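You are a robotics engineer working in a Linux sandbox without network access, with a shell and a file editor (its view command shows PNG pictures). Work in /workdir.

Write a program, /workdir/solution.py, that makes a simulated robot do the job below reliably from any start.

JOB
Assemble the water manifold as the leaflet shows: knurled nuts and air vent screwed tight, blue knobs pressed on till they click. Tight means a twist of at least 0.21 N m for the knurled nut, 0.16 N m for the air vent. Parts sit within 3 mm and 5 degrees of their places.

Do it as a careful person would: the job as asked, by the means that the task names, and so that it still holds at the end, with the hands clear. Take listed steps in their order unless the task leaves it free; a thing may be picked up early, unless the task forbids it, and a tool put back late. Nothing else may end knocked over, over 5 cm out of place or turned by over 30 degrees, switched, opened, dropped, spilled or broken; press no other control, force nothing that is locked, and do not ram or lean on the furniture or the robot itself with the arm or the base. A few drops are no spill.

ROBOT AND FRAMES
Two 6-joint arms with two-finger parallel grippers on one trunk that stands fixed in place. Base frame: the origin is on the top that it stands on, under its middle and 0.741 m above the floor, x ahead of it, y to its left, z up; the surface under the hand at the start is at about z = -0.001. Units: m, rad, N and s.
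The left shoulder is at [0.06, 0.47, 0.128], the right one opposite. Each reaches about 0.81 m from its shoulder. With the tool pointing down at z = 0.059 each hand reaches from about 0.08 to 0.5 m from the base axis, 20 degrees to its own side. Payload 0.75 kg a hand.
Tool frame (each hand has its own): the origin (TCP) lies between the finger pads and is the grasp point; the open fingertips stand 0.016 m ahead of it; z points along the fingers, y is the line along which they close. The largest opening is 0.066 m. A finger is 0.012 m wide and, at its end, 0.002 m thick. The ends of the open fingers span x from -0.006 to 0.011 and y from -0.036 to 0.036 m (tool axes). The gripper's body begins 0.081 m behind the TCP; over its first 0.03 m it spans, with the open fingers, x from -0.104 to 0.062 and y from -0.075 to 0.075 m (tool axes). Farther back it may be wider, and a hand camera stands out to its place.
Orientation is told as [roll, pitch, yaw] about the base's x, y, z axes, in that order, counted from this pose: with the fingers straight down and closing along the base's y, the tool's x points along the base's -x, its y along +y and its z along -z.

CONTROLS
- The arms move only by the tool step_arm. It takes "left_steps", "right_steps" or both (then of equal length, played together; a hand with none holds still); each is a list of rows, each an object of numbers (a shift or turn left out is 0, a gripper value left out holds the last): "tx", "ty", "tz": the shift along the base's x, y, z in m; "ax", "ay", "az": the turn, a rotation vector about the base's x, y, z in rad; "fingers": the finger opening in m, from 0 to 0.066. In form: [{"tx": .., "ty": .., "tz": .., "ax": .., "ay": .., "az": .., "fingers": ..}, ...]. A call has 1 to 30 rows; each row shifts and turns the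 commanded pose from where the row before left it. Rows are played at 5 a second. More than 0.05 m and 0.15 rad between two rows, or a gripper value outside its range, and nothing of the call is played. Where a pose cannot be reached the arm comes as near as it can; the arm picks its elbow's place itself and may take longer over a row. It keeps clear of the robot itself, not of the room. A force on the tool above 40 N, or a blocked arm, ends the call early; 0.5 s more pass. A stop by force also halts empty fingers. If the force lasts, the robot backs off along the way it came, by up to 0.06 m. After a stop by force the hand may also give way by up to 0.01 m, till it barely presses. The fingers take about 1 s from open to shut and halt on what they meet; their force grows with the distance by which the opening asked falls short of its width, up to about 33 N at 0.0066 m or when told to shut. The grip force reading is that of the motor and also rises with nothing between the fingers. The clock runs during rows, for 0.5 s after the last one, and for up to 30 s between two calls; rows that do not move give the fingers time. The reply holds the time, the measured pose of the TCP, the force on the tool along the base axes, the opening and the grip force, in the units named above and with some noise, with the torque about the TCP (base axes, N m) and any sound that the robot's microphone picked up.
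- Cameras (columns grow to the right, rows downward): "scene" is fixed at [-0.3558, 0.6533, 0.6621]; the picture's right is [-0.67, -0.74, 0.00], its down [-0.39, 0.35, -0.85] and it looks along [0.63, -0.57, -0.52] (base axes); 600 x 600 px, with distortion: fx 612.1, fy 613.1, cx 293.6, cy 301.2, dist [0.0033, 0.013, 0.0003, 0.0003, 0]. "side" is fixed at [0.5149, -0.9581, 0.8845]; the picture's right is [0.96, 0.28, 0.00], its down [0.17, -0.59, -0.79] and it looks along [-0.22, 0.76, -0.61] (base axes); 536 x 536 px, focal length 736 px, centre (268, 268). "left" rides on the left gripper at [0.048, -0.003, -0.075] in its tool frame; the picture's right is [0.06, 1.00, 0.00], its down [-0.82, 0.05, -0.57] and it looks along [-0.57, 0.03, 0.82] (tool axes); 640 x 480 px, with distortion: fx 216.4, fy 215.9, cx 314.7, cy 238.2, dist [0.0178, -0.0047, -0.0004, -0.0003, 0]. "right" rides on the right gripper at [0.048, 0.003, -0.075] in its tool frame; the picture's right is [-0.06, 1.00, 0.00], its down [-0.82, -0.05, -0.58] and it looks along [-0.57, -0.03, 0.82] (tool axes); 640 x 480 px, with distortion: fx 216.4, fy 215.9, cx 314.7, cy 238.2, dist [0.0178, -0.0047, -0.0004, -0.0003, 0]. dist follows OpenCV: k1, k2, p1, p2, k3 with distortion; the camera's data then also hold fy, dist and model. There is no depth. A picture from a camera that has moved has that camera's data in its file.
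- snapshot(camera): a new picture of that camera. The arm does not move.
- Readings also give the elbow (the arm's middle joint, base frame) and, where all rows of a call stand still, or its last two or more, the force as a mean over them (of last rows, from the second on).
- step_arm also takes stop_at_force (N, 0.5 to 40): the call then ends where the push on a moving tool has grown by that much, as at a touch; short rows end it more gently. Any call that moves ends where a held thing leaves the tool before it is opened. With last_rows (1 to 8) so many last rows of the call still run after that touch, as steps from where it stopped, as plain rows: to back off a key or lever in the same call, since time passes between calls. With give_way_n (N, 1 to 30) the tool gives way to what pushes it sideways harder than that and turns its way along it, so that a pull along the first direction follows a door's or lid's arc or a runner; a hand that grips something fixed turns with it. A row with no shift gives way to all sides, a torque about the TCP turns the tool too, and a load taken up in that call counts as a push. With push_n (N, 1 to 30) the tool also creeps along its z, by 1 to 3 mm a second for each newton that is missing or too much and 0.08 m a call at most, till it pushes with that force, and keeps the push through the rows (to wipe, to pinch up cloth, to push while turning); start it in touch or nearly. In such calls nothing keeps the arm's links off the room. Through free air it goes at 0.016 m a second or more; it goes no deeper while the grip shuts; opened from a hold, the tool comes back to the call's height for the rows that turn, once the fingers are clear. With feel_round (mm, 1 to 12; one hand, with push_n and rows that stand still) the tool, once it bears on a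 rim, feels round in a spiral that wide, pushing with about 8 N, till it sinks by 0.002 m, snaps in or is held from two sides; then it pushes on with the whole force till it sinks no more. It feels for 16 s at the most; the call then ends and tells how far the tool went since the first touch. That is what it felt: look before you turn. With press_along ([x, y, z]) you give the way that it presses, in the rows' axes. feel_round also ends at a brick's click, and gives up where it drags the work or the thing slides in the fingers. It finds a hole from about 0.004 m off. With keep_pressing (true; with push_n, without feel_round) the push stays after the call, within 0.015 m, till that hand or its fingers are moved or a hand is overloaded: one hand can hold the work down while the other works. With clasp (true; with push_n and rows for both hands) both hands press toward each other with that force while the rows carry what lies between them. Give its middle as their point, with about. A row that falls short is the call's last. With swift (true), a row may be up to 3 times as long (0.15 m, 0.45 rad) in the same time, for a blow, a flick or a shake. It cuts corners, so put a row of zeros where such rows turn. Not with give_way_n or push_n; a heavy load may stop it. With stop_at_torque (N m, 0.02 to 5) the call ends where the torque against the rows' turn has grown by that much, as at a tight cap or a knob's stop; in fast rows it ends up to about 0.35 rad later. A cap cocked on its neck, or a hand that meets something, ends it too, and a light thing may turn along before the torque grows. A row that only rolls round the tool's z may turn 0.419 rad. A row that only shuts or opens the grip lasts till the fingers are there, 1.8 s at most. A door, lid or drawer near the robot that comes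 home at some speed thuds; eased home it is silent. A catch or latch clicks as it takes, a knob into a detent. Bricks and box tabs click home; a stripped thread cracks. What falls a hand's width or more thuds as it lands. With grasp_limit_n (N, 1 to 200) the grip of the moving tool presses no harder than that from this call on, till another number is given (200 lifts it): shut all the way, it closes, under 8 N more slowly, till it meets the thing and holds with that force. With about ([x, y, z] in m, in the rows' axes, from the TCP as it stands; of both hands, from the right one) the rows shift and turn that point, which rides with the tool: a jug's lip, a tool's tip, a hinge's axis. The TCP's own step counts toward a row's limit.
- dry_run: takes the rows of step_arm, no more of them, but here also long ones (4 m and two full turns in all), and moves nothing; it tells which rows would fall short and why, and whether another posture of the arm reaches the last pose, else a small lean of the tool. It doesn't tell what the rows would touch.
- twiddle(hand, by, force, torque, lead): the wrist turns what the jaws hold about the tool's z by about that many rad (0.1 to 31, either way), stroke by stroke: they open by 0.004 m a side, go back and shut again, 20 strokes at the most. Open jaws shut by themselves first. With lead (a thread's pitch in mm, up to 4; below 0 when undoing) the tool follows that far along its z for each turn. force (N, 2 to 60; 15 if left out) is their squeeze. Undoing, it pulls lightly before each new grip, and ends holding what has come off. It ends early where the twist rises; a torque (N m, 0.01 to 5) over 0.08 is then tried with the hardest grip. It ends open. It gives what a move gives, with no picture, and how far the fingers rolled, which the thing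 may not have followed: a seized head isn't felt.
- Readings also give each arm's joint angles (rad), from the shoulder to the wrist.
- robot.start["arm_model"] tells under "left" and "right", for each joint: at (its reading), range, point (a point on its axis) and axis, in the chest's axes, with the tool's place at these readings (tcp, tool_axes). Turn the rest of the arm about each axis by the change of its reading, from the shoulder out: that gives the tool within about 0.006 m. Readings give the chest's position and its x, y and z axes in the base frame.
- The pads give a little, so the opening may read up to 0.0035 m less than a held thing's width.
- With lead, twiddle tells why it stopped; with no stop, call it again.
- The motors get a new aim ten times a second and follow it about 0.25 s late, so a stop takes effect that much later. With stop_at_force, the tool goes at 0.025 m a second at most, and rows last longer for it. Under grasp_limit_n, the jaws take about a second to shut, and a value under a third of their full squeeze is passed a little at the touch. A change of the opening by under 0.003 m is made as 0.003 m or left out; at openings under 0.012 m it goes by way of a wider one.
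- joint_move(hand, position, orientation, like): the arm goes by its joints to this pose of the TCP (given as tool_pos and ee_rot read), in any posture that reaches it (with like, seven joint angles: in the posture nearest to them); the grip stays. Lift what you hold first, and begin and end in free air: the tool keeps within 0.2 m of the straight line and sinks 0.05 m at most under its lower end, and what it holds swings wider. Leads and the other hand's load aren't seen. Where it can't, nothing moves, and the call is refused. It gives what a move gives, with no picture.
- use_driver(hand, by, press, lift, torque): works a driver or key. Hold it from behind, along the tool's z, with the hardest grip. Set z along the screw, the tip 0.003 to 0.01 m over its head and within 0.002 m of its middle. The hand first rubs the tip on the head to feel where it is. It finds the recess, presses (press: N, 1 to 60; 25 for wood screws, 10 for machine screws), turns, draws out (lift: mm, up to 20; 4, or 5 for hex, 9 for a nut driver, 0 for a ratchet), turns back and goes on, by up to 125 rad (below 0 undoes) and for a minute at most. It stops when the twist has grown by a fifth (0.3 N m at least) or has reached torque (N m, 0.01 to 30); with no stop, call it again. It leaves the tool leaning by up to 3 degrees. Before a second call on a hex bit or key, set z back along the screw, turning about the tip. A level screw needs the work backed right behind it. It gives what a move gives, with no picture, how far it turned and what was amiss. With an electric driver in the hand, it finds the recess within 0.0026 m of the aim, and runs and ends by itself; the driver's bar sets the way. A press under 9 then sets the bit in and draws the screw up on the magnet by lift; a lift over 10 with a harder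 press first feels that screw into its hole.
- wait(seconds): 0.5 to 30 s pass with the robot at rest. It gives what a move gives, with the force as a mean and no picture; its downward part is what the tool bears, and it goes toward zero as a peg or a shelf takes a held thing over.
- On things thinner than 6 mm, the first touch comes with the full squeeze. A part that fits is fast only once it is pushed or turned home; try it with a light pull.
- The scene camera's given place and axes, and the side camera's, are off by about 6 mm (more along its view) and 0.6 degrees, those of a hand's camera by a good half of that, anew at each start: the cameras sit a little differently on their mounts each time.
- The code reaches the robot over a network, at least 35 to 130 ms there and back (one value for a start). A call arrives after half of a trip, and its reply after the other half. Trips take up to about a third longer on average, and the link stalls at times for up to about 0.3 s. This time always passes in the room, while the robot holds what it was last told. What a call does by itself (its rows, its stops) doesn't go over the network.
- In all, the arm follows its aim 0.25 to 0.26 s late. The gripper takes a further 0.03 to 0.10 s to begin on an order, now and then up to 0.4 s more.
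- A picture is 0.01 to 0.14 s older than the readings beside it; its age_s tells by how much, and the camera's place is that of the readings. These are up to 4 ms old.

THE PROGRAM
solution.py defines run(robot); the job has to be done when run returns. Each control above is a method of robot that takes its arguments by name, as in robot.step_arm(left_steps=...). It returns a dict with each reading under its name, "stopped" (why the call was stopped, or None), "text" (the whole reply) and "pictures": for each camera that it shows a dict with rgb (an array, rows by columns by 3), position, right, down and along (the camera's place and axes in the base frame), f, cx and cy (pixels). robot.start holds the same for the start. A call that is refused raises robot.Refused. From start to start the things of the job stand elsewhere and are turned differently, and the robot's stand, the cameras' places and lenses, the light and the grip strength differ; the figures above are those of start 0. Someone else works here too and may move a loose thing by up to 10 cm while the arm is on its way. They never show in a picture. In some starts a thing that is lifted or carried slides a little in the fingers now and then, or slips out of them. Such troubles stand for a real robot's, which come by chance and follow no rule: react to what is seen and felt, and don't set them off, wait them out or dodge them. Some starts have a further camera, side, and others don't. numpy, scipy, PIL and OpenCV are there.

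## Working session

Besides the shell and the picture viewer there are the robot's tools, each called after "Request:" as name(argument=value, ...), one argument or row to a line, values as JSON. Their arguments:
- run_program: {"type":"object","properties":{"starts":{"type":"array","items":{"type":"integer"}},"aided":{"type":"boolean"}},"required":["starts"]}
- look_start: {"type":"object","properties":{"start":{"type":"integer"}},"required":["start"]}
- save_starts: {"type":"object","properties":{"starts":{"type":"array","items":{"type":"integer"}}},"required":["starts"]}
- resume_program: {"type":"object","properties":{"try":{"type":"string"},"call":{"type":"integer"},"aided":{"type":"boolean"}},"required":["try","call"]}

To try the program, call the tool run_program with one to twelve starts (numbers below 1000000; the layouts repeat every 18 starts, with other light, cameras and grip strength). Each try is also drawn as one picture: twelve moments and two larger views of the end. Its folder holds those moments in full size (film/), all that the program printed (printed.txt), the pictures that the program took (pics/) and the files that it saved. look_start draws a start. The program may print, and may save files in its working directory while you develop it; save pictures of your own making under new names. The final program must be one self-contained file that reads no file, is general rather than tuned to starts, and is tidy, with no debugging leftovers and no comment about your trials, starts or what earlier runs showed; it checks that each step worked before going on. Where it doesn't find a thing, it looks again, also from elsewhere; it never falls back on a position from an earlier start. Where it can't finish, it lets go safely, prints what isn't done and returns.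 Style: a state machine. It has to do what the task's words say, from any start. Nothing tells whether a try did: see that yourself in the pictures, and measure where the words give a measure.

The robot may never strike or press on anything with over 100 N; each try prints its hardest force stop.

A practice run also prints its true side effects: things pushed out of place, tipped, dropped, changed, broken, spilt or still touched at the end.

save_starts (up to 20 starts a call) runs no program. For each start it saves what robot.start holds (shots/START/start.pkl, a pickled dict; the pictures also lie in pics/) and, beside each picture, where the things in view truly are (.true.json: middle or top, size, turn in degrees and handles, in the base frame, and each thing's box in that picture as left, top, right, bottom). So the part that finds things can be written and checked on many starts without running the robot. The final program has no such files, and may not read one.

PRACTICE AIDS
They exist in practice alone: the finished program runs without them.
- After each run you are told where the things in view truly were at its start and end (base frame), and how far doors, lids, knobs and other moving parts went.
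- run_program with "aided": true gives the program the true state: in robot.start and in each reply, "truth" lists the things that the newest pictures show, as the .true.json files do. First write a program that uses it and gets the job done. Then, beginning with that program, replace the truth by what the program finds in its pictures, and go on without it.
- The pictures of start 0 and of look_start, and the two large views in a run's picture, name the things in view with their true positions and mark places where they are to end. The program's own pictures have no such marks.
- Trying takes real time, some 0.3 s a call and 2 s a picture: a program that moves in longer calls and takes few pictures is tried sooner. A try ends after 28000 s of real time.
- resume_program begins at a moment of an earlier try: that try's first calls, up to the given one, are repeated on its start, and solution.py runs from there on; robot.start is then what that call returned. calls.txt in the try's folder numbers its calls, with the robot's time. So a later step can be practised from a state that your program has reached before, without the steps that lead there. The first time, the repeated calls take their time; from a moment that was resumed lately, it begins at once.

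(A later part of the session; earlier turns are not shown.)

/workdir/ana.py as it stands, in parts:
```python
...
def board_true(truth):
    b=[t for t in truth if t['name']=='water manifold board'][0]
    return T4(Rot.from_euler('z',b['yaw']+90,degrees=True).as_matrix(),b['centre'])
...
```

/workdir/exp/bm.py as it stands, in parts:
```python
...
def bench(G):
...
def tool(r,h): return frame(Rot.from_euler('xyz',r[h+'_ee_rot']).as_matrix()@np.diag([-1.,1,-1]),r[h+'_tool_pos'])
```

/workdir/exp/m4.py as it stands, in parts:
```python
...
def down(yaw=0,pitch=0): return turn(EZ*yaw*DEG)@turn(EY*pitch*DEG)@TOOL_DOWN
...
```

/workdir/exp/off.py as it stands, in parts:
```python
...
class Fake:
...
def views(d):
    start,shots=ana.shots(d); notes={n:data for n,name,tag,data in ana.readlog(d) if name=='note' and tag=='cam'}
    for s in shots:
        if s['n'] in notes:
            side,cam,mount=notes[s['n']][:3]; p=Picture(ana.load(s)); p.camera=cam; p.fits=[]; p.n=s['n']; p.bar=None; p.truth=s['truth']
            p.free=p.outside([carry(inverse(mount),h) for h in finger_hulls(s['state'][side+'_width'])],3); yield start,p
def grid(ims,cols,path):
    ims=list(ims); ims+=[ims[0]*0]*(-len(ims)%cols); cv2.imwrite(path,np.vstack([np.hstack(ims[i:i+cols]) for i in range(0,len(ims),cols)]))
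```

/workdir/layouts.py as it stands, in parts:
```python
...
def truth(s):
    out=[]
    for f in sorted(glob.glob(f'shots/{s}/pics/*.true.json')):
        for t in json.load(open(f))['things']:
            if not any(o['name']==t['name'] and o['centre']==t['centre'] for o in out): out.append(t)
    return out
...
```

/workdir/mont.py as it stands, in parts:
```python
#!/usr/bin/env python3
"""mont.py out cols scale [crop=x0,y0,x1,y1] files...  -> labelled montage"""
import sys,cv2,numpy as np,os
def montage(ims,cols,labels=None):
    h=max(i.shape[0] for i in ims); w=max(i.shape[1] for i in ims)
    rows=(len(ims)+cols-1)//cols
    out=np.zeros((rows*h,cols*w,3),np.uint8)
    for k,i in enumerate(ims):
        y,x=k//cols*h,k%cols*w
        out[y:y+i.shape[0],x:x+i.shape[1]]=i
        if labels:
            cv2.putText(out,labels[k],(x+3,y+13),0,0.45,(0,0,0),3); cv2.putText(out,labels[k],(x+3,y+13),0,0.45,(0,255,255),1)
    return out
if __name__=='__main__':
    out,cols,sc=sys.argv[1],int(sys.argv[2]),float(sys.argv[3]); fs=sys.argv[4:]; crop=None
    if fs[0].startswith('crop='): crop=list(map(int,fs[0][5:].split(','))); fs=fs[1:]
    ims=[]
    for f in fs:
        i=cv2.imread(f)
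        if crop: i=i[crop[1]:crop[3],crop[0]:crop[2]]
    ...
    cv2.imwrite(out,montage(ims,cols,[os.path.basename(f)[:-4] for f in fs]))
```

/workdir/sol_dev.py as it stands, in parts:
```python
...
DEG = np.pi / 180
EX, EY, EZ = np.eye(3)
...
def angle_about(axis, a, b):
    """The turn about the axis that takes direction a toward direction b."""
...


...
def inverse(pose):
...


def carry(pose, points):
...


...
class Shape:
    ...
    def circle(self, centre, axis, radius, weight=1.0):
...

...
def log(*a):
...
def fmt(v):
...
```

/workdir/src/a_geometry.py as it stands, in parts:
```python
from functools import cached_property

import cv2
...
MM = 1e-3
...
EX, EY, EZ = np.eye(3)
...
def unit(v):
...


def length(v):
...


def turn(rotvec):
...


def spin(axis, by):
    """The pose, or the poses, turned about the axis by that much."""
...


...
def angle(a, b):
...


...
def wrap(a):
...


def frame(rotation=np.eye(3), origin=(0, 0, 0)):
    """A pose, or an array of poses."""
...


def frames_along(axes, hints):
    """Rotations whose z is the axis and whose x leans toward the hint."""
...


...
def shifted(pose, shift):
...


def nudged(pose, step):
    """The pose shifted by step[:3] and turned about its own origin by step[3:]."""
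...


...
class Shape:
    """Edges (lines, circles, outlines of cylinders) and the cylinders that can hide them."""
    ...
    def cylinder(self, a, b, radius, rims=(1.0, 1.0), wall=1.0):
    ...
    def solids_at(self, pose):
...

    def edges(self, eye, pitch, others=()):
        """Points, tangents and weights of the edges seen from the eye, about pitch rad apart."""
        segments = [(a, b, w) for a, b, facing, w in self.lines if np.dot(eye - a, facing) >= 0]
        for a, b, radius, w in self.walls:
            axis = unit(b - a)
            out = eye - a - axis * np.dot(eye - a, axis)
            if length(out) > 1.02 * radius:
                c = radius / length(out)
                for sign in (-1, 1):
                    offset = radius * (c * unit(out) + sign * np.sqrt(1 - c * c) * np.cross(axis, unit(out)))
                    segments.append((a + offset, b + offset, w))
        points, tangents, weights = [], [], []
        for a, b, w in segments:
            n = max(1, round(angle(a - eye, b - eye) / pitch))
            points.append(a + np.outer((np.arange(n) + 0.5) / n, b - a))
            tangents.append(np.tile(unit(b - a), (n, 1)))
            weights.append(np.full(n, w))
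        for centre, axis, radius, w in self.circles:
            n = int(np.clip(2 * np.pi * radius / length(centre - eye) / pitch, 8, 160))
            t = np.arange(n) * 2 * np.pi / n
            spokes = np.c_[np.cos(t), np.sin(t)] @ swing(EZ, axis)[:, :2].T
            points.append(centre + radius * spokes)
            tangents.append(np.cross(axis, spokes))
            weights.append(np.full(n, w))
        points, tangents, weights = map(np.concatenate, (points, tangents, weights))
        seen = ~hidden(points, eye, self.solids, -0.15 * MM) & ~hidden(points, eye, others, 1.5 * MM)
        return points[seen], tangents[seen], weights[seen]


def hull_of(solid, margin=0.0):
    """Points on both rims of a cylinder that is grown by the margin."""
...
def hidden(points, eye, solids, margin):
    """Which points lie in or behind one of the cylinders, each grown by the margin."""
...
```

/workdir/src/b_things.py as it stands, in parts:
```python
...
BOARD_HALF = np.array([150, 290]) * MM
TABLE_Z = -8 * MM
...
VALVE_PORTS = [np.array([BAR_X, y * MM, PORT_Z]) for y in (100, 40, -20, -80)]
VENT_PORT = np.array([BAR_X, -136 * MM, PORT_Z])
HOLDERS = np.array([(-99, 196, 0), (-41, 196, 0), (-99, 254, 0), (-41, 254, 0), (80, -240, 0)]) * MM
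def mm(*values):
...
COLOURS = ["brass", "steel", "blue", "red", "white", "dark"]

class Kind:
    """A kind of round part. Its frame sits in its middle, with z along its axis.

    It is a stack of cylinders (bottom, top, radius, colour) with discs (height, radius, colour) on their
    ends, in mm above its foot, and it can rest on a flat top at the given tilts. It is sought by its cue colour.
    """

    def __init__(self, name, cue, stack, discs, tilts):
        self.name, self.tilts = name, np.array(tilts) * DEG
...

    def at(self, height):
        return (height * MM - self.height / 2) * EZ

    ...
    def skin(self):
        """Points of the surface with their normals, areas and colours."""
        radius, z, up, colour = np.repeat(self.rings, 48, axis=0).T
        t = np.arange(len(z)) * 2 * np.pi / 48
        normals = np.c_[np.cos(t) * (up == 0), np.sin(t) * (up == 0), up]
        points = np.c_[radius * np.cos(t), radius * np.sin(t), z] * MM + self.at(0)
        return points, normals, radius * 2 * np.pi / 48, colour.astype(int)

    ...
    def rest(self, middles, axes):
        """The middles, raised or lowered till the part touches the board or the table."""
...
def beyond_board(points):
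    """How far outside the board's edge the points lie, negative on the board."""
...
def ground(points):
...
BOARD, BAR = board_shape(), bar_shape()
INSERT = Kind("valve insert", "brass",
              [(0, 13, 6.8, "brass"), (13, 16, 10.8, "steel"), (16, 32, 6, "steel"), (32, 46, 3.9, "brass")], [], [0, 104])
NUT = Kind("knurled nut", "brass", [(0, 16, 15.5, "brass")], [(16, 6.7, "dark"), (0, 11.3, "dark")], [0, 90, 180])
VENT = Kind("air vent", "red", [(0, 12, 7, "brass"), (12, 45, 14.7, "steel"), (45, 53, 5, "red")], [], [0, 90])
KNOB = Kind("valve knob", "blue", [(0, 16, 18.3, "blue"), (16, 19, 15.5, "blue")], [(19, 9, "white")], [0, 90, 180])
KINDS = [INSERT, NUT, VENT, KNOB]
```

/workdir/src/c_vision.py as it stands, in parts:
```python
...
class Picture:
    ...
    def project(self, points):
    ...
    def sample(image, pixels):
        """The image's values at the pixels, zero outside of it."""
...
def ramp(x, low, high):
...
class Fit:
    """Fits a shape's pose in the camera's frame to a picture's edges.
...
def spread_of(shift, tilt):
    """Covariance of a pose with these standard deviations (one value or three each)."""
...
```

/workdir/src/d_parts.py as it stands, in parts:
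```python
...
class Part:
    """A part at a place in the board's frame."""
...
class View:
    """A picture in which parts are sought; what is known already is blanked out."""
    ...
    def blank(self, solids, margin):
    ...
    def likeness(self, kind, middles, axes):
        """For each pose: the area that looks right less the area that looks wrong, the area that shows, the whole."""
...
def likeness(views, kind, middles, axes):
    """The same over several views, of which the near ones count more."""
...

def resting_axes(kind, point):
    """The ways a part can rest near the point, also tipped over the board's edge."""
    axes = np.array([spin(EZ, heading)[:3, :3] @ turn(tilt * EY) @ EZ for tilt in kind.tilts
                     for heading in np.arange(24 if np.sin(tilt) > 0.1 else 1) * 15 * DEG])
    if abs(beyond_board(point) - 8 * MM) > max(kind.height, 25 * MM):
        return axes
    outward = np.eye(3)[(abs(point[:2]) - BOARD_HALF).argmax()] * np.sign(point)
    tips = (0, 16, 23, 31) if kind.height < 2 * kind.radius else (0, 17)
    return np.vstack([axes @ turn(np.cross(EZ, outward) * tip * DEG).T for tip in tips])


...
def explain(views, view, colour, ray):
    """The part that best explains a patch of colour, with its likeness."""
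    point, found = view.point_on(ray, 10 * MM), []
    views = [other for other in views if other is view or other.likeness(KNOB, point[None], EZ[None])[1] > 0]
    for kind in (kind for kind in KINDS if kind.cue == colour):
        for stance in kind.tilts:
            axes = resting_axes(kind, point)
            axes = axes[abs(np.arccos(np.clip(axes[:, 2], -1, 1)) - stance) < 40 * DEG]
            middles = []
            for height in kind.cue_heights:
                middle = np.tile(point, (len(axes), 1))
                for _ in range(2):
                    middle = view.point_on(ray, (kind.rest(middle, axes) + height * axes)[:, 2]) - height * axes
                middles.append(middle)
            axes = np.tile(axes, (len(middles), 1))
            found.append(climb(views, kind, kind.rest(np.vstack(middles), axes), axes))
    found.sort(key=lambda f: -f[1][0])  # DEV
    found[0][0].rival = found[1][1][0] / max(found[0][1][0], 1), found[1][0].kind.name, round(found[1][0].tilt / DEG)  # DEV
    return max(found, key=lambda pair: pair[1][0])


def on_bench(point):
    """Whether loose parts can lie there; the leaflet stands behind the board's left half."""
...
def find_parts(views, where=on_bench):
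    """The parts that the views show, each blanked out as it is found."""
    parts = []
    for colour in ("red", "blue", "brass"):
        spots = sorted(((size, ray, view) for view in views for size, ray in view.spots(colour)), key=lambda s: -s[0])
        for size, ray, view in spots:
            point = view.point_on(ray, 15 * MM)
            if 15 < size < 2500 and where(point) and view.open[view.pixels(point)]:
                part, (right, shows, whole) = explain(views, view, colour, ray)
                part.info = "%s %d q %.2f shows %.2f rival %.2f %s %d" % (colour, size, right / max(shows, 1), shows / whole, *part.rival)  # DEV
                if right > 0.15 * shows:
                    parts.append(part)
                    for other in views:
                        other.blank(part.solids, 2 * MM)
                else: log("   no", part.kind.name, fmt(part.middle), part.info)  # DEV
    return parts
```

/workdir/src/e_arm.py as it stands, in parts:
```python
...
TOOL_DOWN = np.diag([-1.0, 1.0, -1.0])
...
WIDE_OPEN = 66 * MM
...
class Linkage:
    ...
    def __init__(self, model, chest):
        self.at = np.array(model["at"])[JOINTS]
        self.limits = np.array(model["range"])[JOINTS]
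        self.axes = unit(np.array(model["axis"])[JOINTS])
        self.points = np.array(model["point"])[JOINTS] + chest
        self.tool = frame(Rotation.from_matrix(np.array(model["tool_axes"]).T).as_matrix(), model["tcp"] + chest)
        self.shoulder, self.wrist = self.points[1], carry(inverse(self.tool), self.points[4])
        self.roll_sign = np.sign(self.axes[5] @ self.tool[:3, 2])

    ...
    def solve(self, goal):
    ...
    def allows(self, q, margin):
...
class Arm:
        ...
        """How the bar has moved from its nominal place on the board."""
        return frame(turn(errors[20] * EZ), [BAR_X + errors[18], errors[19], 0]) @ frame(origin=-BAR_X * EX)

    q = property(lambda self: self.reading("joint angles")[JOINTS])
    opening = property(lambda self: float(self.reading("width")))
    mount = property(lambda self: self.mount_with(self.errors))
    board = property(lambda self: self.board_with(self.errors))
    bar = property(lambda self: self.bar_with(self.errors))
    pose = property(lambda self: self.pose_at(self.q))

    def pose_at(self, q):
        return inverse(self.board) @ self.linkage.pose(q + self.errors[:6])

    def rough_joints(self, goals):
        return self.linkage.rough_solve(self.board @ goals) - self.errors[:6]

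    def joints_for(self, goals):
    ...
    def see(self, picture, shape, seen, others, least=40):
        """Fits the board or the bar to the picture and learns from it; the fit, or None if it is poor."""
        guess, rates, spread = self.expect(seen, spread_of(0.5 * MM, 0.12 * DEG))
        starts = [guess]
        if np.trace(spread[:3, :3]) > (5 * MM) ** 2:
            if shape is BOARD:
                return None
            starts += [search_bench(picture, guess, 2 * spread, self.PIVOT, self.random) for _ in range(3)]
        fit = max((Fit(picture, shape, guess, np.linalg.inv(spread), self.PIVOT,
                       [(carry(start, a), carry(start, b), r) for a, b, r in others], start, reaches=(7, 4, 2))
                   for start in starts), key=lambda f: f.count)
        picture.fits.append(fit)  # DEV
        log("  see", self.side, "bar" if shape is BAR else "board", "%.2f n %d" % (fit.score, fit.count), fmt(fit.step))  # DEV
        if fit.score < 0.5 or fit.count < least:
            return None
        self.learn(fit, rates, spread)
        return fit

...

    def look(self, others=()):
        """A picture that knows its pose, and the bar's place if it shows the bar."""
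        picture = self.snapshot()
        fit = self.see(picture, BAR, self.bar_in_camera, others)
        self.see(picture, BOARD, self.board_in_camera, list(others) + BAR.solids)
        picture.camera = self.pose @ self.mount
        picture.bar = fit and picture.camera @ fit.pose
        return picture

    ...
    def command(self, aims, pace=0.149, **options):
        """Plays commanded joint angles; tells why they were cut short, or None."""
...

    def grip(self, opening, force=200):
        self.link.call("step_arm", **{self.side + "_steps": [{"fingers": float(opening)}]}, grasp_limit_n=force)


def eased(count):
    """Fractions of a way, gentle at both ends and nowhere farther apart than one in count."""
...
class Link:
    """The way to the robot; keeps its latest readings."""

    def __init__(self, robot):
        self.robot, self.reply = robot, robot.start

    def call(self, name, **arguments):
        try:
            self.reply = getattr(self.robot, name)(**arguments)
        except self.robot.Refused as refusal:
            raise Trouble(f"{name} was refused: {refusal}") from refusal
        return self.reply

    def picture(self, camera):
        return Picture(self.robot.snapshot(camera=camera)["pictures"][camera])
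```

```bash
cd /workdir/exp && cat > t5.py <<'E'
from off import *
import os; os.chdir('..'); import layouts; 
for s in range(18):
    T=layouts.truth(s); B=ana.board_true(T); y0=angle_about(EZ,EX,B[:3,0])/DEG
    print(s,[(t['name'][-7:],fmt(carry(inverse(B),t['centre'])),t.get('size'),round(t.get('yaw',0)+90-y0),t.get('tilt')) for t in T if 'leaflet' in t['name']])
os.chdir('exp'); ims=[]
for d in (29,31,30):
    X,Y=np.meshgrid(np.arange(-.36,.34,.0015),np.arange(-.5,.5,.0015),indexing='xy'); G=np.stack([X,Y,X*0-.008],-1); acc=np.zeros(X.shape+(3,)); best=np.zeros(X.shape)
    for start,p in views('../runs/016_start%d'%d):
        L=carry(inverse(p.camera),G); u=p.project(L); w=p.sample(p.free,u)/np.linalg.norm(L,axis=2)*(L[...,2]>.05); m=w>best; acc[m]=p.sample(p.rgb,u)[m]; best=np.maximum(best,w)
    im=(acc[:,:,::-1]*255).astype(np.uint8).copy()
    for x in np.arange(-.35,.34,.05):
        for y in np.arange(-.5,.5,.05): cv2.circle(im,(int((x+.36)/.0015),int((y+.5)/.0015)),1+(abs(x-.2)<.01 or abs(y)<.01),(0,0,255),-1)
    ims.append(im[::-1])
grid(ims,3,'../v/a.png')
E
OMP_NUM_THREADS=1 python3 t5.py
```

```text
0 [('leaflet', '[298.2 253.0 125.0]', [0.42, 0.193, 0.265], -1, 0)]
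1 [('leaflet', '[316.5 198.0 124.0]', [0.42, 0.193, 0.265], -1, 0)]
2 [('leaflet', '[322.9 193.9 125.0]', [0.42, 0.193, 0.265], 0, 0)]
3 []
4 [('leaflet', '[315.1 237.5 124.0]', [0.42, 0.193, 0.265], -2, 0)]
5 [('leaflet', '[310.0 248.0 125.0]', [0.42, 0.193, 0.265], -4, 0)]
6 [('leaflet', '[319.3 233.0 125.0]', [0.42, 0.193, 0.265], 0, 0)]
7 [('leaflet', '[275.8 256.9 125.0]', [0.42, 0.193, 0.265], 2, 0)]
8 []
9 [('leaflet', '[305.0 225.1 125.0]', [0.42, 0.193, 0.265], 0, 0)]
10 [('leaflet', '[291.1 243.1 125.0]', [0.42, 0.193, 0.265], 7, 0)]
11 [('leaflet', '[293.5 253.9 124.0]', [0.42, 0.193, 0.265], 0, 0)]
12 [('leaflet', '[298.3 181.9 125.0]', [0.42, 0.193, 0.265], 0, 0)]
13 [('leaflet', '[271.0 201.0 125.0]', [0.42, 0.193, 0.265], 1, 0)]
14 [('leaflet', '[291.4 221.3 125.0]', [0.42, 0.193, 0.265], 7, 0)]Traceback (most recent call last):
  File "/workdir/exp/t5.py", line 4, in <module>
    T=layouts.truth(s); B=ana.board_true(T); y0=angle_about(EZ,EX,B[:3,0])/DEG
                          ~~~~~~~~~~~~~~^^^
  File "/workdir/ana.py", line 28, in board_true
    b=[t for t in truth if t['name']=='water manifold board'][0]
      ~~~~~~~~~~~~~~~~~~~~~~~~~~~~~~~~~~~~~~~~~~~~~~~~~~~~~~~^^^
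IndexError: list index out of range
```

View /workdir/v/a.png

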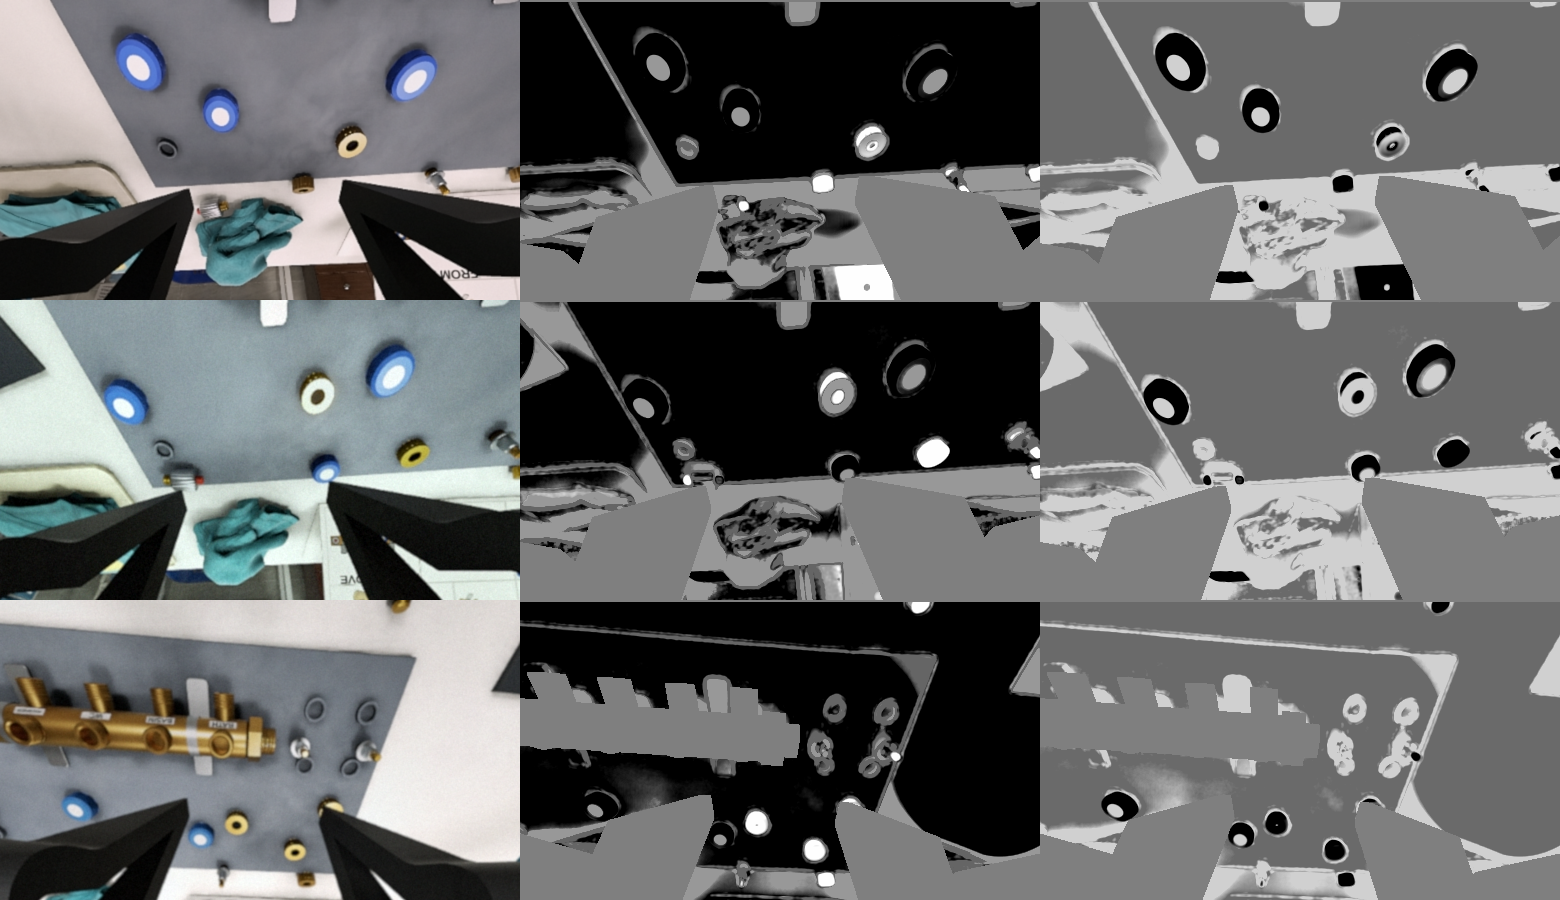

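```bash
cd /workdir/exp && sed -i 's/range(18)/range(0)/' t5.py && OMP_NUM_THREADS=1 python3 t5.py
```

```text
(no output)
```

View /workdir/v/a.png

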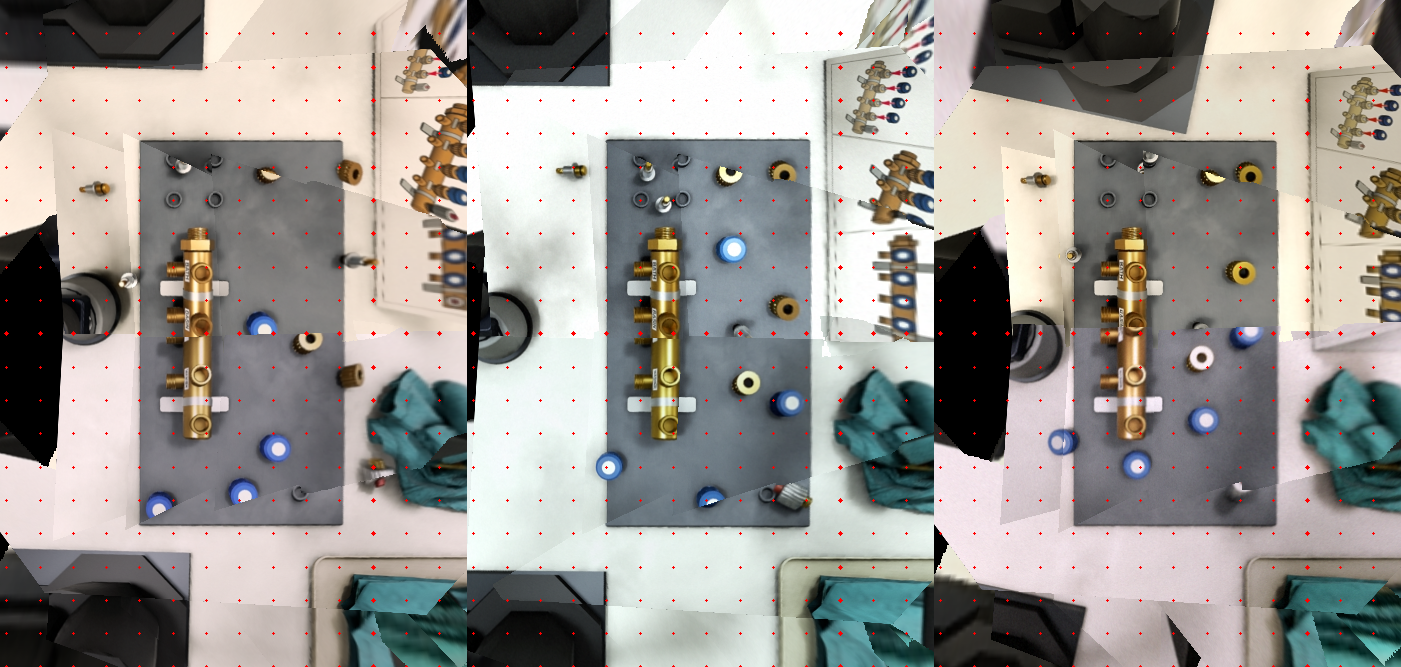

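```bash
cd /workdir && python3 - <<'E'
p='src/a_geometry.py'; s=open(p).read()
s=s.replace("from functools import cached_property\n","from copy import copy\nfrom dataclasses import dataclass\nfrom enum import Enum, auto\nfrom functools import cached_property\n")
s=s.replace('''    def edges(self''','''    def joined(self, other, pose):
        """This shape together with a round one at that pose."""
        shape = copy(self)
        shape.circles = self.circles + [(carry(pose, c), pose[:3, :3] @ axis, r, w) for c, axis, r, w in other.circles]
        shape.walls = self.walls + [(carry(pose, a), carry(pose, b), r, w) for a, b, r, w in other.walls]
        shape.solids = self.solids + other.solids_at(pose)
        return shape

    def edges(self''')
open(p,'w').write(s)

p='src/b_things.py'; s=open(p).read()
a=s.index('class Kind:'); b=s.index('    def at(self')
s=s[:a]+'''@dataclass(eq=False)
class Kind:
    """A kind of round part. Its frame sits in its middle, with z along its axis."""

    name: str
    stack: list         # cylinders (bottom, top, radius, colour), in mm above its foot
    discs: list         # marks on their ends (height, radius, colour), in mm
    cue: str            # the colour by which it is sought
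    least_like: float   # how well a picture has to match to show one
    stances: tuple      # the tilts at which it can rest on a flat top, in degrees
    grip_height: float  # where it is pinched, above its middle
    grip_width: float
    levels: np.ndarray  # its middle's height when clear of its seat, where feeling begins, loosely on, and home
    push: float         # the force that takes it on
    torque: float       # the twist that tightens it; none for a push fit

    def __post_init__(self):
        self.height, self.radius = self.stack[-1][1] * MM, max(radius for _, _, radius, _ in self.stack) * MM
        self.tall = self.height > 2 * self.radius
        self.clear_z, self.entry_z, self.loose_z, self.home_z = self.levels
        self.cue_heights = [self.at((a + b) / 2)[2] for a, b, _, colour in self.stack if colour == self.cue]
        self.shape = Shape()
        for bottom, top, radius, _ in self.stack:
            self.shape.cylinder(self.at(bottom), self.at(top), radius * MM)
        for height, radius, _ in self.discs:
            self.shape.circle(self.at(height), EZ, radius * MM)

'''+s[b:]
s=s.replace('''        radius, z, up, colour = np.repeat(self.rings, 48, axis=0).T
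''','''        rings = []
        for bottom, top, radius, colour in self.stack:
            rings += [(radius, z, 0, COLOURS.index(colour)) for z in np.arange(bottom + 0.5, top)]
            for z, up in ((bottom, -1), (top, 1)):
                for r in np.arange(0.5, radius):
                    mark = next((mark for height, edge, mark in self.discs if height == z and r < edge), colour)
                    rings.append((r, z, up, COLOURS.index(mark)))
        radius, z, up, colour = np.repeat(rings, 48, axis=0).T
''')
s=s[:s.index('INSERT = Kind(')]+'''INSERT = Kind("valve insert",
              [(0, 13, 6.8, "brass"), (13, 16, 10.8, "steel"), (16, 32, 6, "steel"), (32, 46, 3.9, "brass")], [],
              cue="brass", least_like=0.17, stances=(0, 104), grip_height=2 * MM, grip_width=11.5 * MM,
              levels=mm(87, 86, 81, 73), push=24, torque=0)
NUT = Kind("knurled nut", [(0, 16, 15.5, "brass")], [(16, 6.7, "dark"), (0, 11.3, "dark")],
           cue="brass", least_like=0.36, stances=(0, 90, 180), grip_height=1.5 * MM, grip_width=30.7 * MM,
           levels=mm(104, 84, 68.5, 64), push=3, torque=0.3)
VENT = Kind("air vent", [(0, 12, 7, "brass"), (12, 45, 14.7, "steel"), (45, 53, 5, "red")], [],
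            cue="red", least_like=0.15, stances=(0, 90), grip_height=1.5 * MM, grip_width=29 * MM,
            levels=mm(90.5, 90.5, 83, 79), push=4, torque=0.25)
KNOB = Kind("valve knob", [(0, 16, 18.3, "blue"), (16, 19, 15.5, "blue")], [(19, 9, "white")],
            cue="blue", least_like=0.4, stances=(0, 90, 180), grip_height=0, grip_width=35.8 * MM,
            levels=mm(105.5, 105, 100, 94), push=24, torque=0)
KINDS = [INSERT, NUT, VENT, KNOB]
'''
open(p,'w').write(s)

p='src/d_parts.py'; s=open(p).read()
s=s.replace('''def resting_axes(kind, point):
    """The ways a part can rest near the point, also tipped over the board's edge."""
    axes = np.array([spin(EZ, heading)[:3, :3] @ turn(tilt * EY) @ EZ for tilt in kind.tilts
                     for heading in np.arange(24 if np.sin(tilt) > 0.1 else 1) * 15 * DEG])
''','''def tilted_axes(tilt, count):
    """Axes with that tilt, headed all round."""
    return turn(np.outer(np.arange(count if np.sin(tilt) > 0.1 else 1) * 2 * np.pi / count, EZ)) @ turn(tilt * EY) @ EZ


def resting_axes(kind, stance, point):
    """The ways a part can rest in that stance near the point, also tipped over the board's edge."""
    axes = tilted_axes(stance * DEG, 24)
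''').replace("tips = (0, 16, 23, 31) if kind.height < 2 * kind.radius else (0, 17)","tips = (0, 17) if kind.tall else (0, 16, 23, 31)")
s=s.replace('''        for stance in kind.tilts:
            axes = resting_axes(kind, point)
            axes = axes[abs(np.arccos(np.clip(axes[:, 2], -1, 1)) - stance) < 40 * DEG]
            middles = []
''','''        for stance in kind.stances:
            axes, middles = resting_axes(kind, stance, point), []
''').replace("right > 0.15 * shows","right > part.kind.least_like * max(shows, 0.5 * whole)")
s+='''

def fit_part(picture, part, shifts, tilts, axes=np.eye(3), others=(), offsets=np.zeros((1, 6))):
    """The part as the picture's edges show it, and their agreement from 0 to 1.

    It may be off by the shifts and tilts along the given axes, and is sought from each of the offsets.
    """
    back, both = inverse(picture.camera), np.kron(np.eye(2), axes)
    seen = np.kron(np.eye(2), back[:3, :3]) @ both
    others = [(carry(back, a), carry(back, b), r) for a, b, r in others]
    fit = max((Fit(picture, part.kind.shape, back @ part.pose, seen @ inverse(spread_of(shifts, tilts)) @ seen.T,
                   carry(back, part.middle), others, back @ nudged(part.pose, both @ offset), spacing=2)
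               for offset in offsets), key=lambda f: f.score)
    picture.fits.append(fit)  # DEV
    pose = picture.camera @ fit.pose
    return Part(part.kind, pose[:3, 3], pose[:3, 2]), fit.score


def fit_resting(picture, part, others):
    on_edge = abs(beyond_board(part.middle)) < max(part.kind.height / 2, part.kind.radius)
    tipped = on_edge and min(abs(part.tilt - stance * DEG) for stance in part.kind.stances) > 2 * DEG
    tilt = (6 if tipped else 0.5) * DEG
    return fit_part(picture, part, mm(3, 3, 0.4), [tilt, tilt, 8 * DEG], others=others)


def fit_held(picture, part, tool):
    """A part between the fingers can slide along them and swivel about the line of their closing."""
    unmasked = copy(picture)
    unmasked.free = np.ones_like(picture.free)
    offsets = [np.r_[mm(x, 0, z), 0, pitch * DEG, 0]
               for x, z, pitch in ((0, 0, 0), (4, 2, 0), (-4, -2, 0), (0, 7, 0), (0, 0, 14), (0, 0, -14))]
    return fit_part(unmasked, part, mm(2.5, 0.4, 2.5), np.array([1, 5, 1]) * DEG, tool[:3, :3], offsets=offsets)


def fit_seated(picture, part, others):
    """A part on a port can stand proud of its seat."""
    offsets = [np.r_[0, 0, z, 0, 0, 0] for z in np.arange(0, part.kind.entry_z - part.kind.home_z, 4 * MM)]
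    return fit_part(picture, part, mm(0.15, 0.15, 8), 1.5 * DEG, others=others, offsets=offsets)


class Bench:
    """What is known of the work: the loose parts, and the bar with the parts that are fitted to it."""

    def __init__(self):
        self.loose, self.fitted, self.shape, self.bar = [], [], BAR, np.eye(4)
        self.seats = [Part(kind, [*port[:2], kind.home_z])
                      for kind in KINDS for port in ([VENT_PORT] if kind is VENT else VALVE_PORTS)]

    fixed_solids = property(lambda self: self.shape.solids_at(self.bar))
    open_seats = property(lambda self: [seat for seat in self.seats if seat not in self.fitted])

    def loose_solids(self, skip=None):
        return [solid for part in self.loose if part is not skip for solid in part.solids]

    def at_level(self, seat, level):
        """The seat's part with its middle at that level over the bar as it stands."""
        return Part(seat.kind, carry(self.bar, [*seat.middle[:2], level]))

    def fill(self, seat):
        self.fitted.append(seat)
        self.shape = self.shape.joined(seat.kind.shape, seat.pose)

    def take_stock(self, pictures):
        self.loose = find_parts([View(picture, self.fixed_solids) for picture in pictures])

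    def review(self, picture, around, skip=None, load=()):
        """Brings the loose parts near a point up to date, and returns those that are new there."""
        view, kept = View(picture, self.fixed_solids + list(load)), []
        for part in self.loose:
            right, shows, whole = view.likeness(part.kind, part.middle[None], part.axis[None])[:, 0]
            gone = length(part.middle - around) < 0.08 and shows > 0.8 * whole and right < -0.5 * shows
            if gone: log("   gone", part.kind.name, fmt(part.middle), right / shows)  # DEV
            if part is not skip and not gone:
                kept.append(part)
        view.blank([solid for part in kept for solid in part.solids], 3 * MM)
        new = find_parts([view], lambda point: on_bench(point) and length(point - around) < 0.12)
        self.loose = kept + new
        return new
'''
open(p,'w').write(s)

p='src/e_arm.py'; s=open(p).read()
s=s.replace('''    def look(self, others=()):''','''    def look(self, bar, others):''').replace('''        fit = self.see(picture, BAR, self.bar_in_camera, others)
        self.see(picture, BOARD, self.board_in_camera, list(others) + BAR.solids)''','''        fit = self.see(picture, bar, self.bar_in_camera, others)
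        self.see(picture, BOARD, self.board_in_camera, others + bar.solids)''')
s=s.replace('"bar" if shape is BAR else "board"','"board" if shape is BOARD else "bar"')
s=s.replace('''    def grip(self''','''    def press(self, force, seconds=1.2, **options):
        """Presses straight down."""
        rows = {self.side + "_steps": [{"tz": 0.0}] * round(5 * seconds)}
        self.link.call("step_arm", **rows, push_n=force, press_along=[0, 0, -1], **options)
        self.aim = self.q

    def bear_down(self, by):
        """Lowers the command alone, which loads what the hand holds."""
        self.command([self.linkage.solve(shifted(self.linkage.pose(self.aim), -by * EZ))])

    def roll(self, by, pace=0.4, **options):
        """Turns the last joint, clockwise as the hand sees it; tells why it stopped early, or None."""
        count = int(abs(by) / pace) + 1
        turns = np.arange(1, count + 1) / count * by * self.linkage.roll_sign
        return self.command(self.aim + np.outer(turns, np.eye(6)[5]), 0.415, **options)

    def grip(self''')
s=s.replace('''    pose = property(''','''    rolled = property(lambda self: self.q[5] * self.linkage.roll_sign)
    pose = property(''')
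s=s.replace("self.robot, self.reply = robot, robot.start","self.robot, self.reply, self.heard = robot, robot.start, \"\"")
s=s.replace('''from refusal
        return self.reply''','''from refusal
        self.heard += str(self.reply.get("heard") or "")
        return self.reply''').replace("keeps its latest readings.","keeps its latest readings and the sounds that it heard.")
open(p,'w').write(s)
E
cat > src/f_plan.py <<'E'
from e_arm import *


# ---------------------------------------------------------------- planning

HOVER = 60 * MM
CELL = 2.5 * MM
CELLS = np.stack(np.meshgrid(np.arange(-0.55, 0.4, CELL), np.arange(-0.7, 0.7, CELL), 0, indexing="ij"), -1)[:, :, 0]
PITCHES = wrap(np.arange(48) * 7.5 * DEG)
AZIMUTHS = np.arange(24) * 15 * DEG


def box_points(low, high):
    axes = [np.linspace(a, b, int((b - a) / 25) + 2) * MM for a, b in zip(low, high)]
    return np.stack(np.meshgrid(*axes), -1).reshape(-1, 3)


HAND_BODY = np.vstack([box_points((-35, -75, -150), (64, 75, -81)), box_points((30, -25, -100), (70, 25, -60)),
                       box_points((-115, -30, -140), (-30, 30, -85)), box_points((-35, -35, -240), (35, 35, -170))])


def finger_points(opening):
    edges = [((8.7, 0, 16.3), (10, 7, -43)), ((-1.4, 0, 16.4), (-26, 7, -50)), ((8.5, 2.5, 16), (15.5, 20, -21)),
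             ((15.5, 20, -21), (27, 40, -50)), ((-1.4, 2.5, 16), (-18, 30, -60)), ((3.5, 2.5, 16), (0, 32, -50))]
    points = np.vstack([mm(*a) + np.outer(np.linspace(0, 1, 10) ** 1.5, mm(*b) - mm(*a)) for a, b in edges])
    return np.vstack([(points + EY * opening / 2) * [1, side, 1] for side in (-1, 1)])


class Relief:
    """How high things stand over each spot of the board's frame."""

    def __init__(self, bench, arms, skip=None):
        x, y, _ = np.moveaxis(CELLS, -1, 0)
        ahead, aside, _ = np.moveaxis(sum(carry(arm.board, CELLS) for arm in arms) / len(arms), -1, 0)
        post, shoulder = np.hypot(ahead, aside), abs(arms[0].linkage.shoulder)
        mount = np.hypot(np.maximum(ahead - shoulder[0], 0), abs(aside) - shoulder[1])
        robot = [(post < 0.057, 0.06), (post < 0.034, 1), (mount < 0.085, 0.2),
                 ((ahead < shoulder[0] + 0.11) & (abs(aside) > shoulder[1] - 0.11), 0.015)]
        room = [(y > -0.04, np.minimum(TABLE_Z + 1.6 * (x - 0.178), 0.27)), (x > 0.24, 0.06),
                ((x > 0.1) & (y < -0.33), 0.045)]
        self.heights = np.max([ground(CELLS)] + [np.where(at, z, -1) for at, z in robot + room], 0).astype(np.float32)
        rings = [(holder, holder + 5 * MM * EZ, 11 * MM) for holder in HOLDERS]
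        for solid in bench.fixed_solids + bench.loose_solids(skip) + rings:
            hull, footprint = hull_of(solid), np.zeros(x.shape, np.uint8)
            cv2.fillConvexPoly(footprint, cv2.convexHull(np.stack(self.cells(hull)[::-1], -1)), 1)
            np.maximum(self.heights, hull[:, 2].max() + 2 * MM, out=self.heights, where=footprint > 0)
        self.grown = {}

    @staticmethod
    def cells(points):
        cells = np.clip((points - CELLS[0, 0])[..., :2] / CELL + 0.5, 0, np.array(CELLS.shape[:2]) - 1).astype(np.int32)
        return cells[..., 0], cells[..., 1]

    def headroom(self, poses, points, margins):
        """For each margin and pose: the least height of the tool's points over what lies within the margin."""
        points = points @ poses[:, :3, :3].transpose(0, 2, 1) + poses[:, None, :3, 3]
        cells = self.cells(points)
        for margin in set(margins) - set(self.grown):
            span = np.arange(-round(margin / CELL), round(margin / CELL) + 1) * CELL
            self.grown[margin] = cv2.dilate(self.heights, np.uint8(np.hypot(span, span[:, None]) < margin + CELL / 3))
        return np.array([(points[..., 2] - self.grown[margin][cells]).min(1) for margin in margins])

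    def crowding(self, poses, points):
        """A cost for bulky or moving points that come near something; 100 and more is too near."""
        return np.array([100, 3, 1]) @ (self.headroom(poses, points, mm(10, 20, 32.5)) < mm(8, 16, 28)[:, None])

    def finger_crowding(self, poses, opening):
        return np.array([100, 3, 1.5, 0.5]) @ (self.headroom(poses, finger_points(opening), mm(2.5, 5, 7.5, 12.5)) < 0)

    def free_spots(self, arms, near, count=4):
        """Flat, open spots that the arms reach, the best first."""
        flat = (self.heights < ground(CELLS) + MM) & (abs(beyond_board(CELLS)) > CELL) & (beyond_board(CELLS) < 0.12)
        room = cv2.distanceTransform(np.uint8(flat & (CELLS[..., 0] < BOARD_HALF[0])), cv2.DIST_L2, 5) * CELL
        cost = 6 * ramp(-room, -0.06, -0.025) + 100 * (room < 0.025) + 2 * np.linalg.norm(CELLS - near, axis=2)
        for arm in arms:
            reach = np.linalg.norm((carry(arm.board, CELLS) - arm.linkage.shoulder)[..., :2], axis=2)
            cost += 60 * np.maximum(abs(reach - 0.42) - 0.1, 0) + 100 * (reach > 0.565)
        for _ in range(count):
            spot = CELLS[np.unravel_index(cost.argmin(), cost.shape)]
            cost += 1000 * (np.linalg.norm(CELLS - spot, axis=2) < 0.04)
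            yield spot


def strain(arm, poses):
    """A cost for awkward postures; 100 and more is out of reach."""
    q = arm.rough_joints(poses)
    wrists = (arm.board @ poses)[:, :3] @ np.r_[arm.linkage.wrist, 1]
    stretch = np.linalg.norm(wrists - arm.linkage.shoulder, axis=1) / arm.linkage.span
    possible = arm.linkage.allows(q, 0.12) & (q[:, 4] > 0.35) & (abs(q[:, 3]) < 2) & (stretch < 0.978)
    possible &= (wrists[:, 0] > 0.1) | (arm.sign * wrists[:, 1] > 0.05)
    return np.where(possible, 0.15 * abs(q[:, 5]) + 0.4 * abs(q[:, 3]) + stretch + 2 * ramp(stretch, 0.93, 0.98), 100)


def tool_on(kind, pitch):
    """The tool's pose in the frame of a part that it pinches at that angle to its axis."""
    pinch = mm(0 if kind.torque and abs(pitch) < DEG else 2.5, 0, 12)
    return frame(origin=kind.grip_height * EZ) @ spin(EY, pitch) @ frame(TOOL_DOWN, -TOOL_DOWN @ pinch)


class Holds:
    """For each of the PITCHES, the best way for an arm to hold a part where it is: cost, pose and opening."""

    def __init__(self, arm, relief, bench, part, rise=HOVER, seated=False):
        kind = part.kind
        poses = frame(frames_along(part.axis, EZ + 0.01 * EX), part.middle) @ spin(EZ, AZIMUTHS)[:, None]
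        poses = (poses @ np.array([tool_on(kind, pitch) for pitch in PITCHES])).reshape(-1, 4, 4)
        lean = np.arccos(np.clip(-poses[:, 2, 2], -1, 1))
        costs = 100.0 * ((lean > 80 * DEG) | (abs(poses[:, 2, 1]) > 0.2)) + 2.4 * lean ** 2 + 8 * abs(poses[:, 2, 1])
        some = costs < 100
        costs[some] += np.maximum(strain(arm, poses[some]), strain(arm, shifted(poses[some], rise * EZ)))
        some, openings = costs < 100, np.zeros(len(poses))
        if some.any():
            choices = np.maximum(kind.grip_width + mm(18, 10), 2 * kind.radius + 3 * MM)
            lacking = MM - relief.headroom(poses[some], finger_points(choices[1]), [2.5 * MM])[0]
            tools = poses[some] = shifted(poses[some], np.outer(np.clip(lacking, 0, 3 * MM), EZ))
            tightness = np.array([relief.finger_crowding(tools, opening) for opening in choices]) + [[0], [1]]
            openings[some] = choices[tightness.argmin(0)]
            eyes = tools[:, :3] @ arm.mount[:, 3] + rise * EZ
            costs[some] += tightness.min(0) + relief.crowding(tools, HAND_BODY)
            if seated:
                bearing = unit((eyes - part.middle)[:, :2])
                costs[some] += abs(bearing[:, 1]) + 0.3 * bearing[:, 0]
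            else:
                top = part.middle + kind.height / 2 * part.axis
                costs[some] += 4 * hidden(eyes, part.middle, bench.fixed_solids, 3 * MM)
                costs[some] += hidden(2 * top - eyes, top, bench.fixed_solids, 5 * MM)
                costs[some] += relief.finger_crowding(shifted(tools, (rise - 10 * MM) * EZ), WIDE_OPEN)
        best = costs.reshape(len(AZIMUTHS), -1).argmin(0) * len(PITCHES) + np.arange(len(PITCHES))
        self.part, self.costs, self.poses, self.openings = part, costs[best], poses[best], openings[best]


class Move:
    """The best way to take a part by one set of holds and to leave it by another, on a seat or aside."""

    def __init__(self, arm, taking, leaving, seat=None):
        askew = abs(PITCHES) > DEG
        costs = taking.costs + leaving.costs + 0.5 * askew
        if seat and not (seat.kind.tall and taking.part.tilt > 45 * DEG):
            costs = costs + 100 * askew
        k = costs.argmin()
        self.arm, self.seat, self.cost, self.pitch = arm, seat, costs[k], PITCHES[k]
        self.part, self.grasp, self.opening = taking.part, taking.poses[k], taking.openings[k]
        self.goal, self.release, self.release_opening = leaving.part, leaving.poses[k], leaving.openings[k]


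def cheapest(moves):
    return min((move for move in moves if move and move.cost < 100), key=lambda move: move.cost, default=None)


class Planner:
    """Works out how one loose part gets to one of the seats."""

    def __init__(self, bench, arms, part, seats):
        self.bench, self.arms, self.part = bench, arms, part
        self.relief = Relief(bench, arms, skip=part)
        kind = part.kind
        rise = kind.clear_z + 12 * MM - kind.loose_z
        self.seatings = [(arm, seat, Holds(arm, self.relief, bench, bench.at_level(seat, kind.loose_z), rise, True))
                         for arm in arms for seat in seats]
        self.seatings = [seating for seating in self.seatings if seating[2].costs[0] < 100]

    def holds(self, part):
        return {arm: Holds(arm, self.relief, self.bench, part) for arm in self.arms}

    def straight(self, holds):
        return cheapest(Move(arm, holds[arm], leaving, seat) for arm, seat, leaving in self.seatings)

    def aside(self, holds):
        """The best move to a free spot from which the part gets on more easily."""
        kind, moves = self.part.kind, []
        takers = [arm for arm in holds if holds[arm].costs.min() < 100]
        fitter = min(self.seatings, key=lambda seating: seating[2].costs[0], default=self.arms)[0]
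        arms = [fitter] if fitter in takers else self.arms
        lying = kind.tall and self.part.tilt > 45 * DEG
        for tilt in kind.stances[1:] if lying else (0,) if self.part.tilt < 45 * DEG else (15, 97.5):
            for spot in self.relief.free_spots(arms, self.part.middle):
                for axis in tilted_axes(tilt * DEG, 8):
                    there = self.holds(Part(kind, kind.rest(spot[None], axis[None])[0], axis))
                    move, onward = cheapest(Move(arm, holds[arm], there[arm]) for arm in takers), self.straight(there)
                    if move:
                        move.cost += onward.cost if onward else 40
                        moves.append(move)
            if cheapest(moves):
                break
        return cheapest(moves)

    def best_move(self):
        holds = self.holds(self.part)
        straight = self.straight(holds)
        if straight and straight.cost < (18 if straight.pitch else 11):
            return straight
        return cheapest([straight, self.aside(holds)])


def route(arm, relief, goal, load=np.zeros((0, 3))):
    """Joint angles along a clear way to the goal; load holds points of what the tool carries."""
    start, end = arm.q, arm.joints_for(goal)
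    hub = arm.linkage.solve(frame(TOOL_DOWN, [0.23, arm.sign * 0.2, 0.16]))
    points, best = np.vstack([HAND_BODY, finger_points(arm.opening), load]), (np.inf, None)
    for lift in (0, 0.06, 0.12, 0.2, 0.3, 0.45):
        for place in (None, start, end, hub):
            wrist_turn = [] if place is None else [np.r_[place[:3], start[3:]], np.r_[place[:3], end[3:]]]
            stops = [start] + [q - lift * np.eye(6)[1] for q in [start] + wrist_turn + [end]] + [end]
            path = np.vstack([a + np.outer(eased(length((b - a) / [0.08, 0.08, 0.1, 0.14, 0.14, 0.14])), b - a)
                              for a, b in zip(stops, stops[1:]) if length(b - a) > 0] + [end])
            cost = len(path) + 3 * relief.crowding(arm.pose_at(path), points).sum()
            best = min(best, (cost, path), key=lambda pair: pair[0])
    log("  route", len(best[1]), "crowd", (best[0] - len(best[1])) // 3)  # DEV
    return best[1]
E
python3 - <<'E'
p='/workdir/src/e_arm.py'; s=open(p).read()
s=s.replace("        self.roll_sign =","        self.span = length(self.points[2] - self.shoulder) + length(self.points[4] - self.points[2])\n        self.roll_sign =")
open(p,'w').write(s)
E
cat > exp/t6.py <<'E'
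from off import *
import time,pickle,os
sol_dev.QUIET=True
def show(m): 
    return '%s %s %s t%d -> %s cost %.1f pitch %d lean %d/%d open %d'%(m.arm.side[0],m.part.kind.name[-6:],fmt(m.part.middle),m.part.tilt/DEG,'seat %d'%(m.seat.middle[1]/MM) if m.seat else 'ASIDE '+fmt(m.goal.middle),m.cost,m.pitch/DEG,angle(-EZ,m.grasp[:3,2])/DEG,angle(-EZ,m.release[:3,2])/DEG,m.opening/MM)
for d in sys.argv[1:]:
    f=Fake(d); arms=list(f.arms.values()); b=Bench(); b.take_stock([p for _,p in views(d)]); print(d,len(b.loose),round(arms[0].linkage.span,3)); t=time.time()
    for a in arms: a.first_board=ana.board_true(f.start['truth'])
    for step in range(30):
        if not b.open_seats: break
        kind=b.open_seats[0].kind; seats=[s for s in b.open_seats if s.kind is kind]; parts=[p for p in b.loose if p.kind is kind]
        parts=[p for p in parts if p.tilt>.8] or parts
        m=cheapest(Planner(b,arms,p,seats).best_move() for p in parts)
        if not m: print('  STUCK',kind.name,[fmt(p.middle) for p in parts]); b.loose.remove(parts[0]); b.fill(seats[0]); continue
        if m.cost>8 or m.part.tilt>.1: print('  ',show(m))
        b.loose.remove(m.part)
        if m.seat: b.fill(m.seat)
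        else: b.loose.append(m.goal)
    print('  steps',step,'t %.0f'%(time.time()-t))
E
python3 build.py exp/s1.py; cd exp; OMP_NUM_THREADS=1 timeout 550 python3 t6.py ../runs/016_start{29,20,23} | head -70
```

```text
1364 lines
../runs/016_start29 13 0.606
   l insert [-217.2 213.3 1.1] t104 -> seat 100 cost 8.6 pitch -75 lean 29/75 open 29
  STUCK valve insert ['[-162.8 82.5 15.0]']
   r ed nut [152.6 -68.7 7.4] t31 -> ASIDE [90.0 -67.5 8.0] cost 9.1 pitch 29 lean 1/29 open 48
   l ed nut [156.6 247.1 5.5] t23 -> ASIDE [55.0 210.0 8.0] cost 7.3 pitch 37 lean 14/37 open 48
   r r vent [191.8 -209.9 7.9] t94 -> ASIDE [87.5 -65.0 14.7] cost 13.3 pitch -104 lean 10/15 open 39
   r r vent [87.5 -65.0 14.7] t89 -> seat -136 cost 6.3 pitch -59 lean 30/59 open 47
  steps 17 t 7
../runs/016_start20 13 0.606
  STUCK valve insert ['[-210.3 -42.5 1.1]']
   l ed nut [154.3 124.4 6.8] t23 -> ASIDE [47.5 -15.0 8.0] cost 10.4 pitch 29 lean 7/29 open 48
   l e knob [158.1 36.1 7.5] t16 -> ASIDE [90.0 77.5 9.5] cost 6.8 pitch 29 lean 14/29 open 53
  steps 15 t 6
../runs/016_start23 13 0.606
   l ed nut [165.6 6.2 3.7] t16 -> ASIDE [87.5 140.0 8.0] cost 11.5 pitch 37 lean 21/37 open 48
  steps 16 t 6
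```

```bash
cd /workdir/exp && cat > t7.py <<'E'
from off import *
ims=[]
for d,k in ((29,0),(29,4),(20,4),(20,7),(20,3),(29,7)):
    start,p=list(views('../runs/016_start%d'%d))[k]; B=ana.board_true(start['truth']); V=inverse(B@p.camera)
    c=p.project(carry(V,[.02,0,.03])); x0=int(np.clip(c[0]-110,0,420)); y0=int(np.clip(c[1]-80,0,320)); sc=2.3
    im=cv2.resize((p.rgb[y0:y0+160,x0:x0+220,::-1]**.6*255).astype(np.uint8),None,fx=sc,fy=sc,interpolation=cv2.INTER_CUBIC)
    t=np.arange(40)*np.pi/20
    for r,z,col in ((.05,0,(0,0,255)),(.05,.03,(0,255,0)),(.025,.06,(255,255,0)),(.025,.12,(0,255,255))):
        for u in p.project(carry(V,np.c_[r*np.cos(t),r*np.sin(t),t*0+z])): cv2.circle(im,tuple(((u-[x0,y0])*sc).astype(int)),1,col,-1)
    ims.append(im)
grid(ims,3,'../v/a.png')
E
OMP_NUM_THREADS=1 python3 t7.py; cd ..; python3 mont.py v/b.png 2 2.5 crop=260,150,480,340 runs/016_start20/pics/000_scene.png runs/015_start2/pics/000_scene.png
```

```text
(no output)
```

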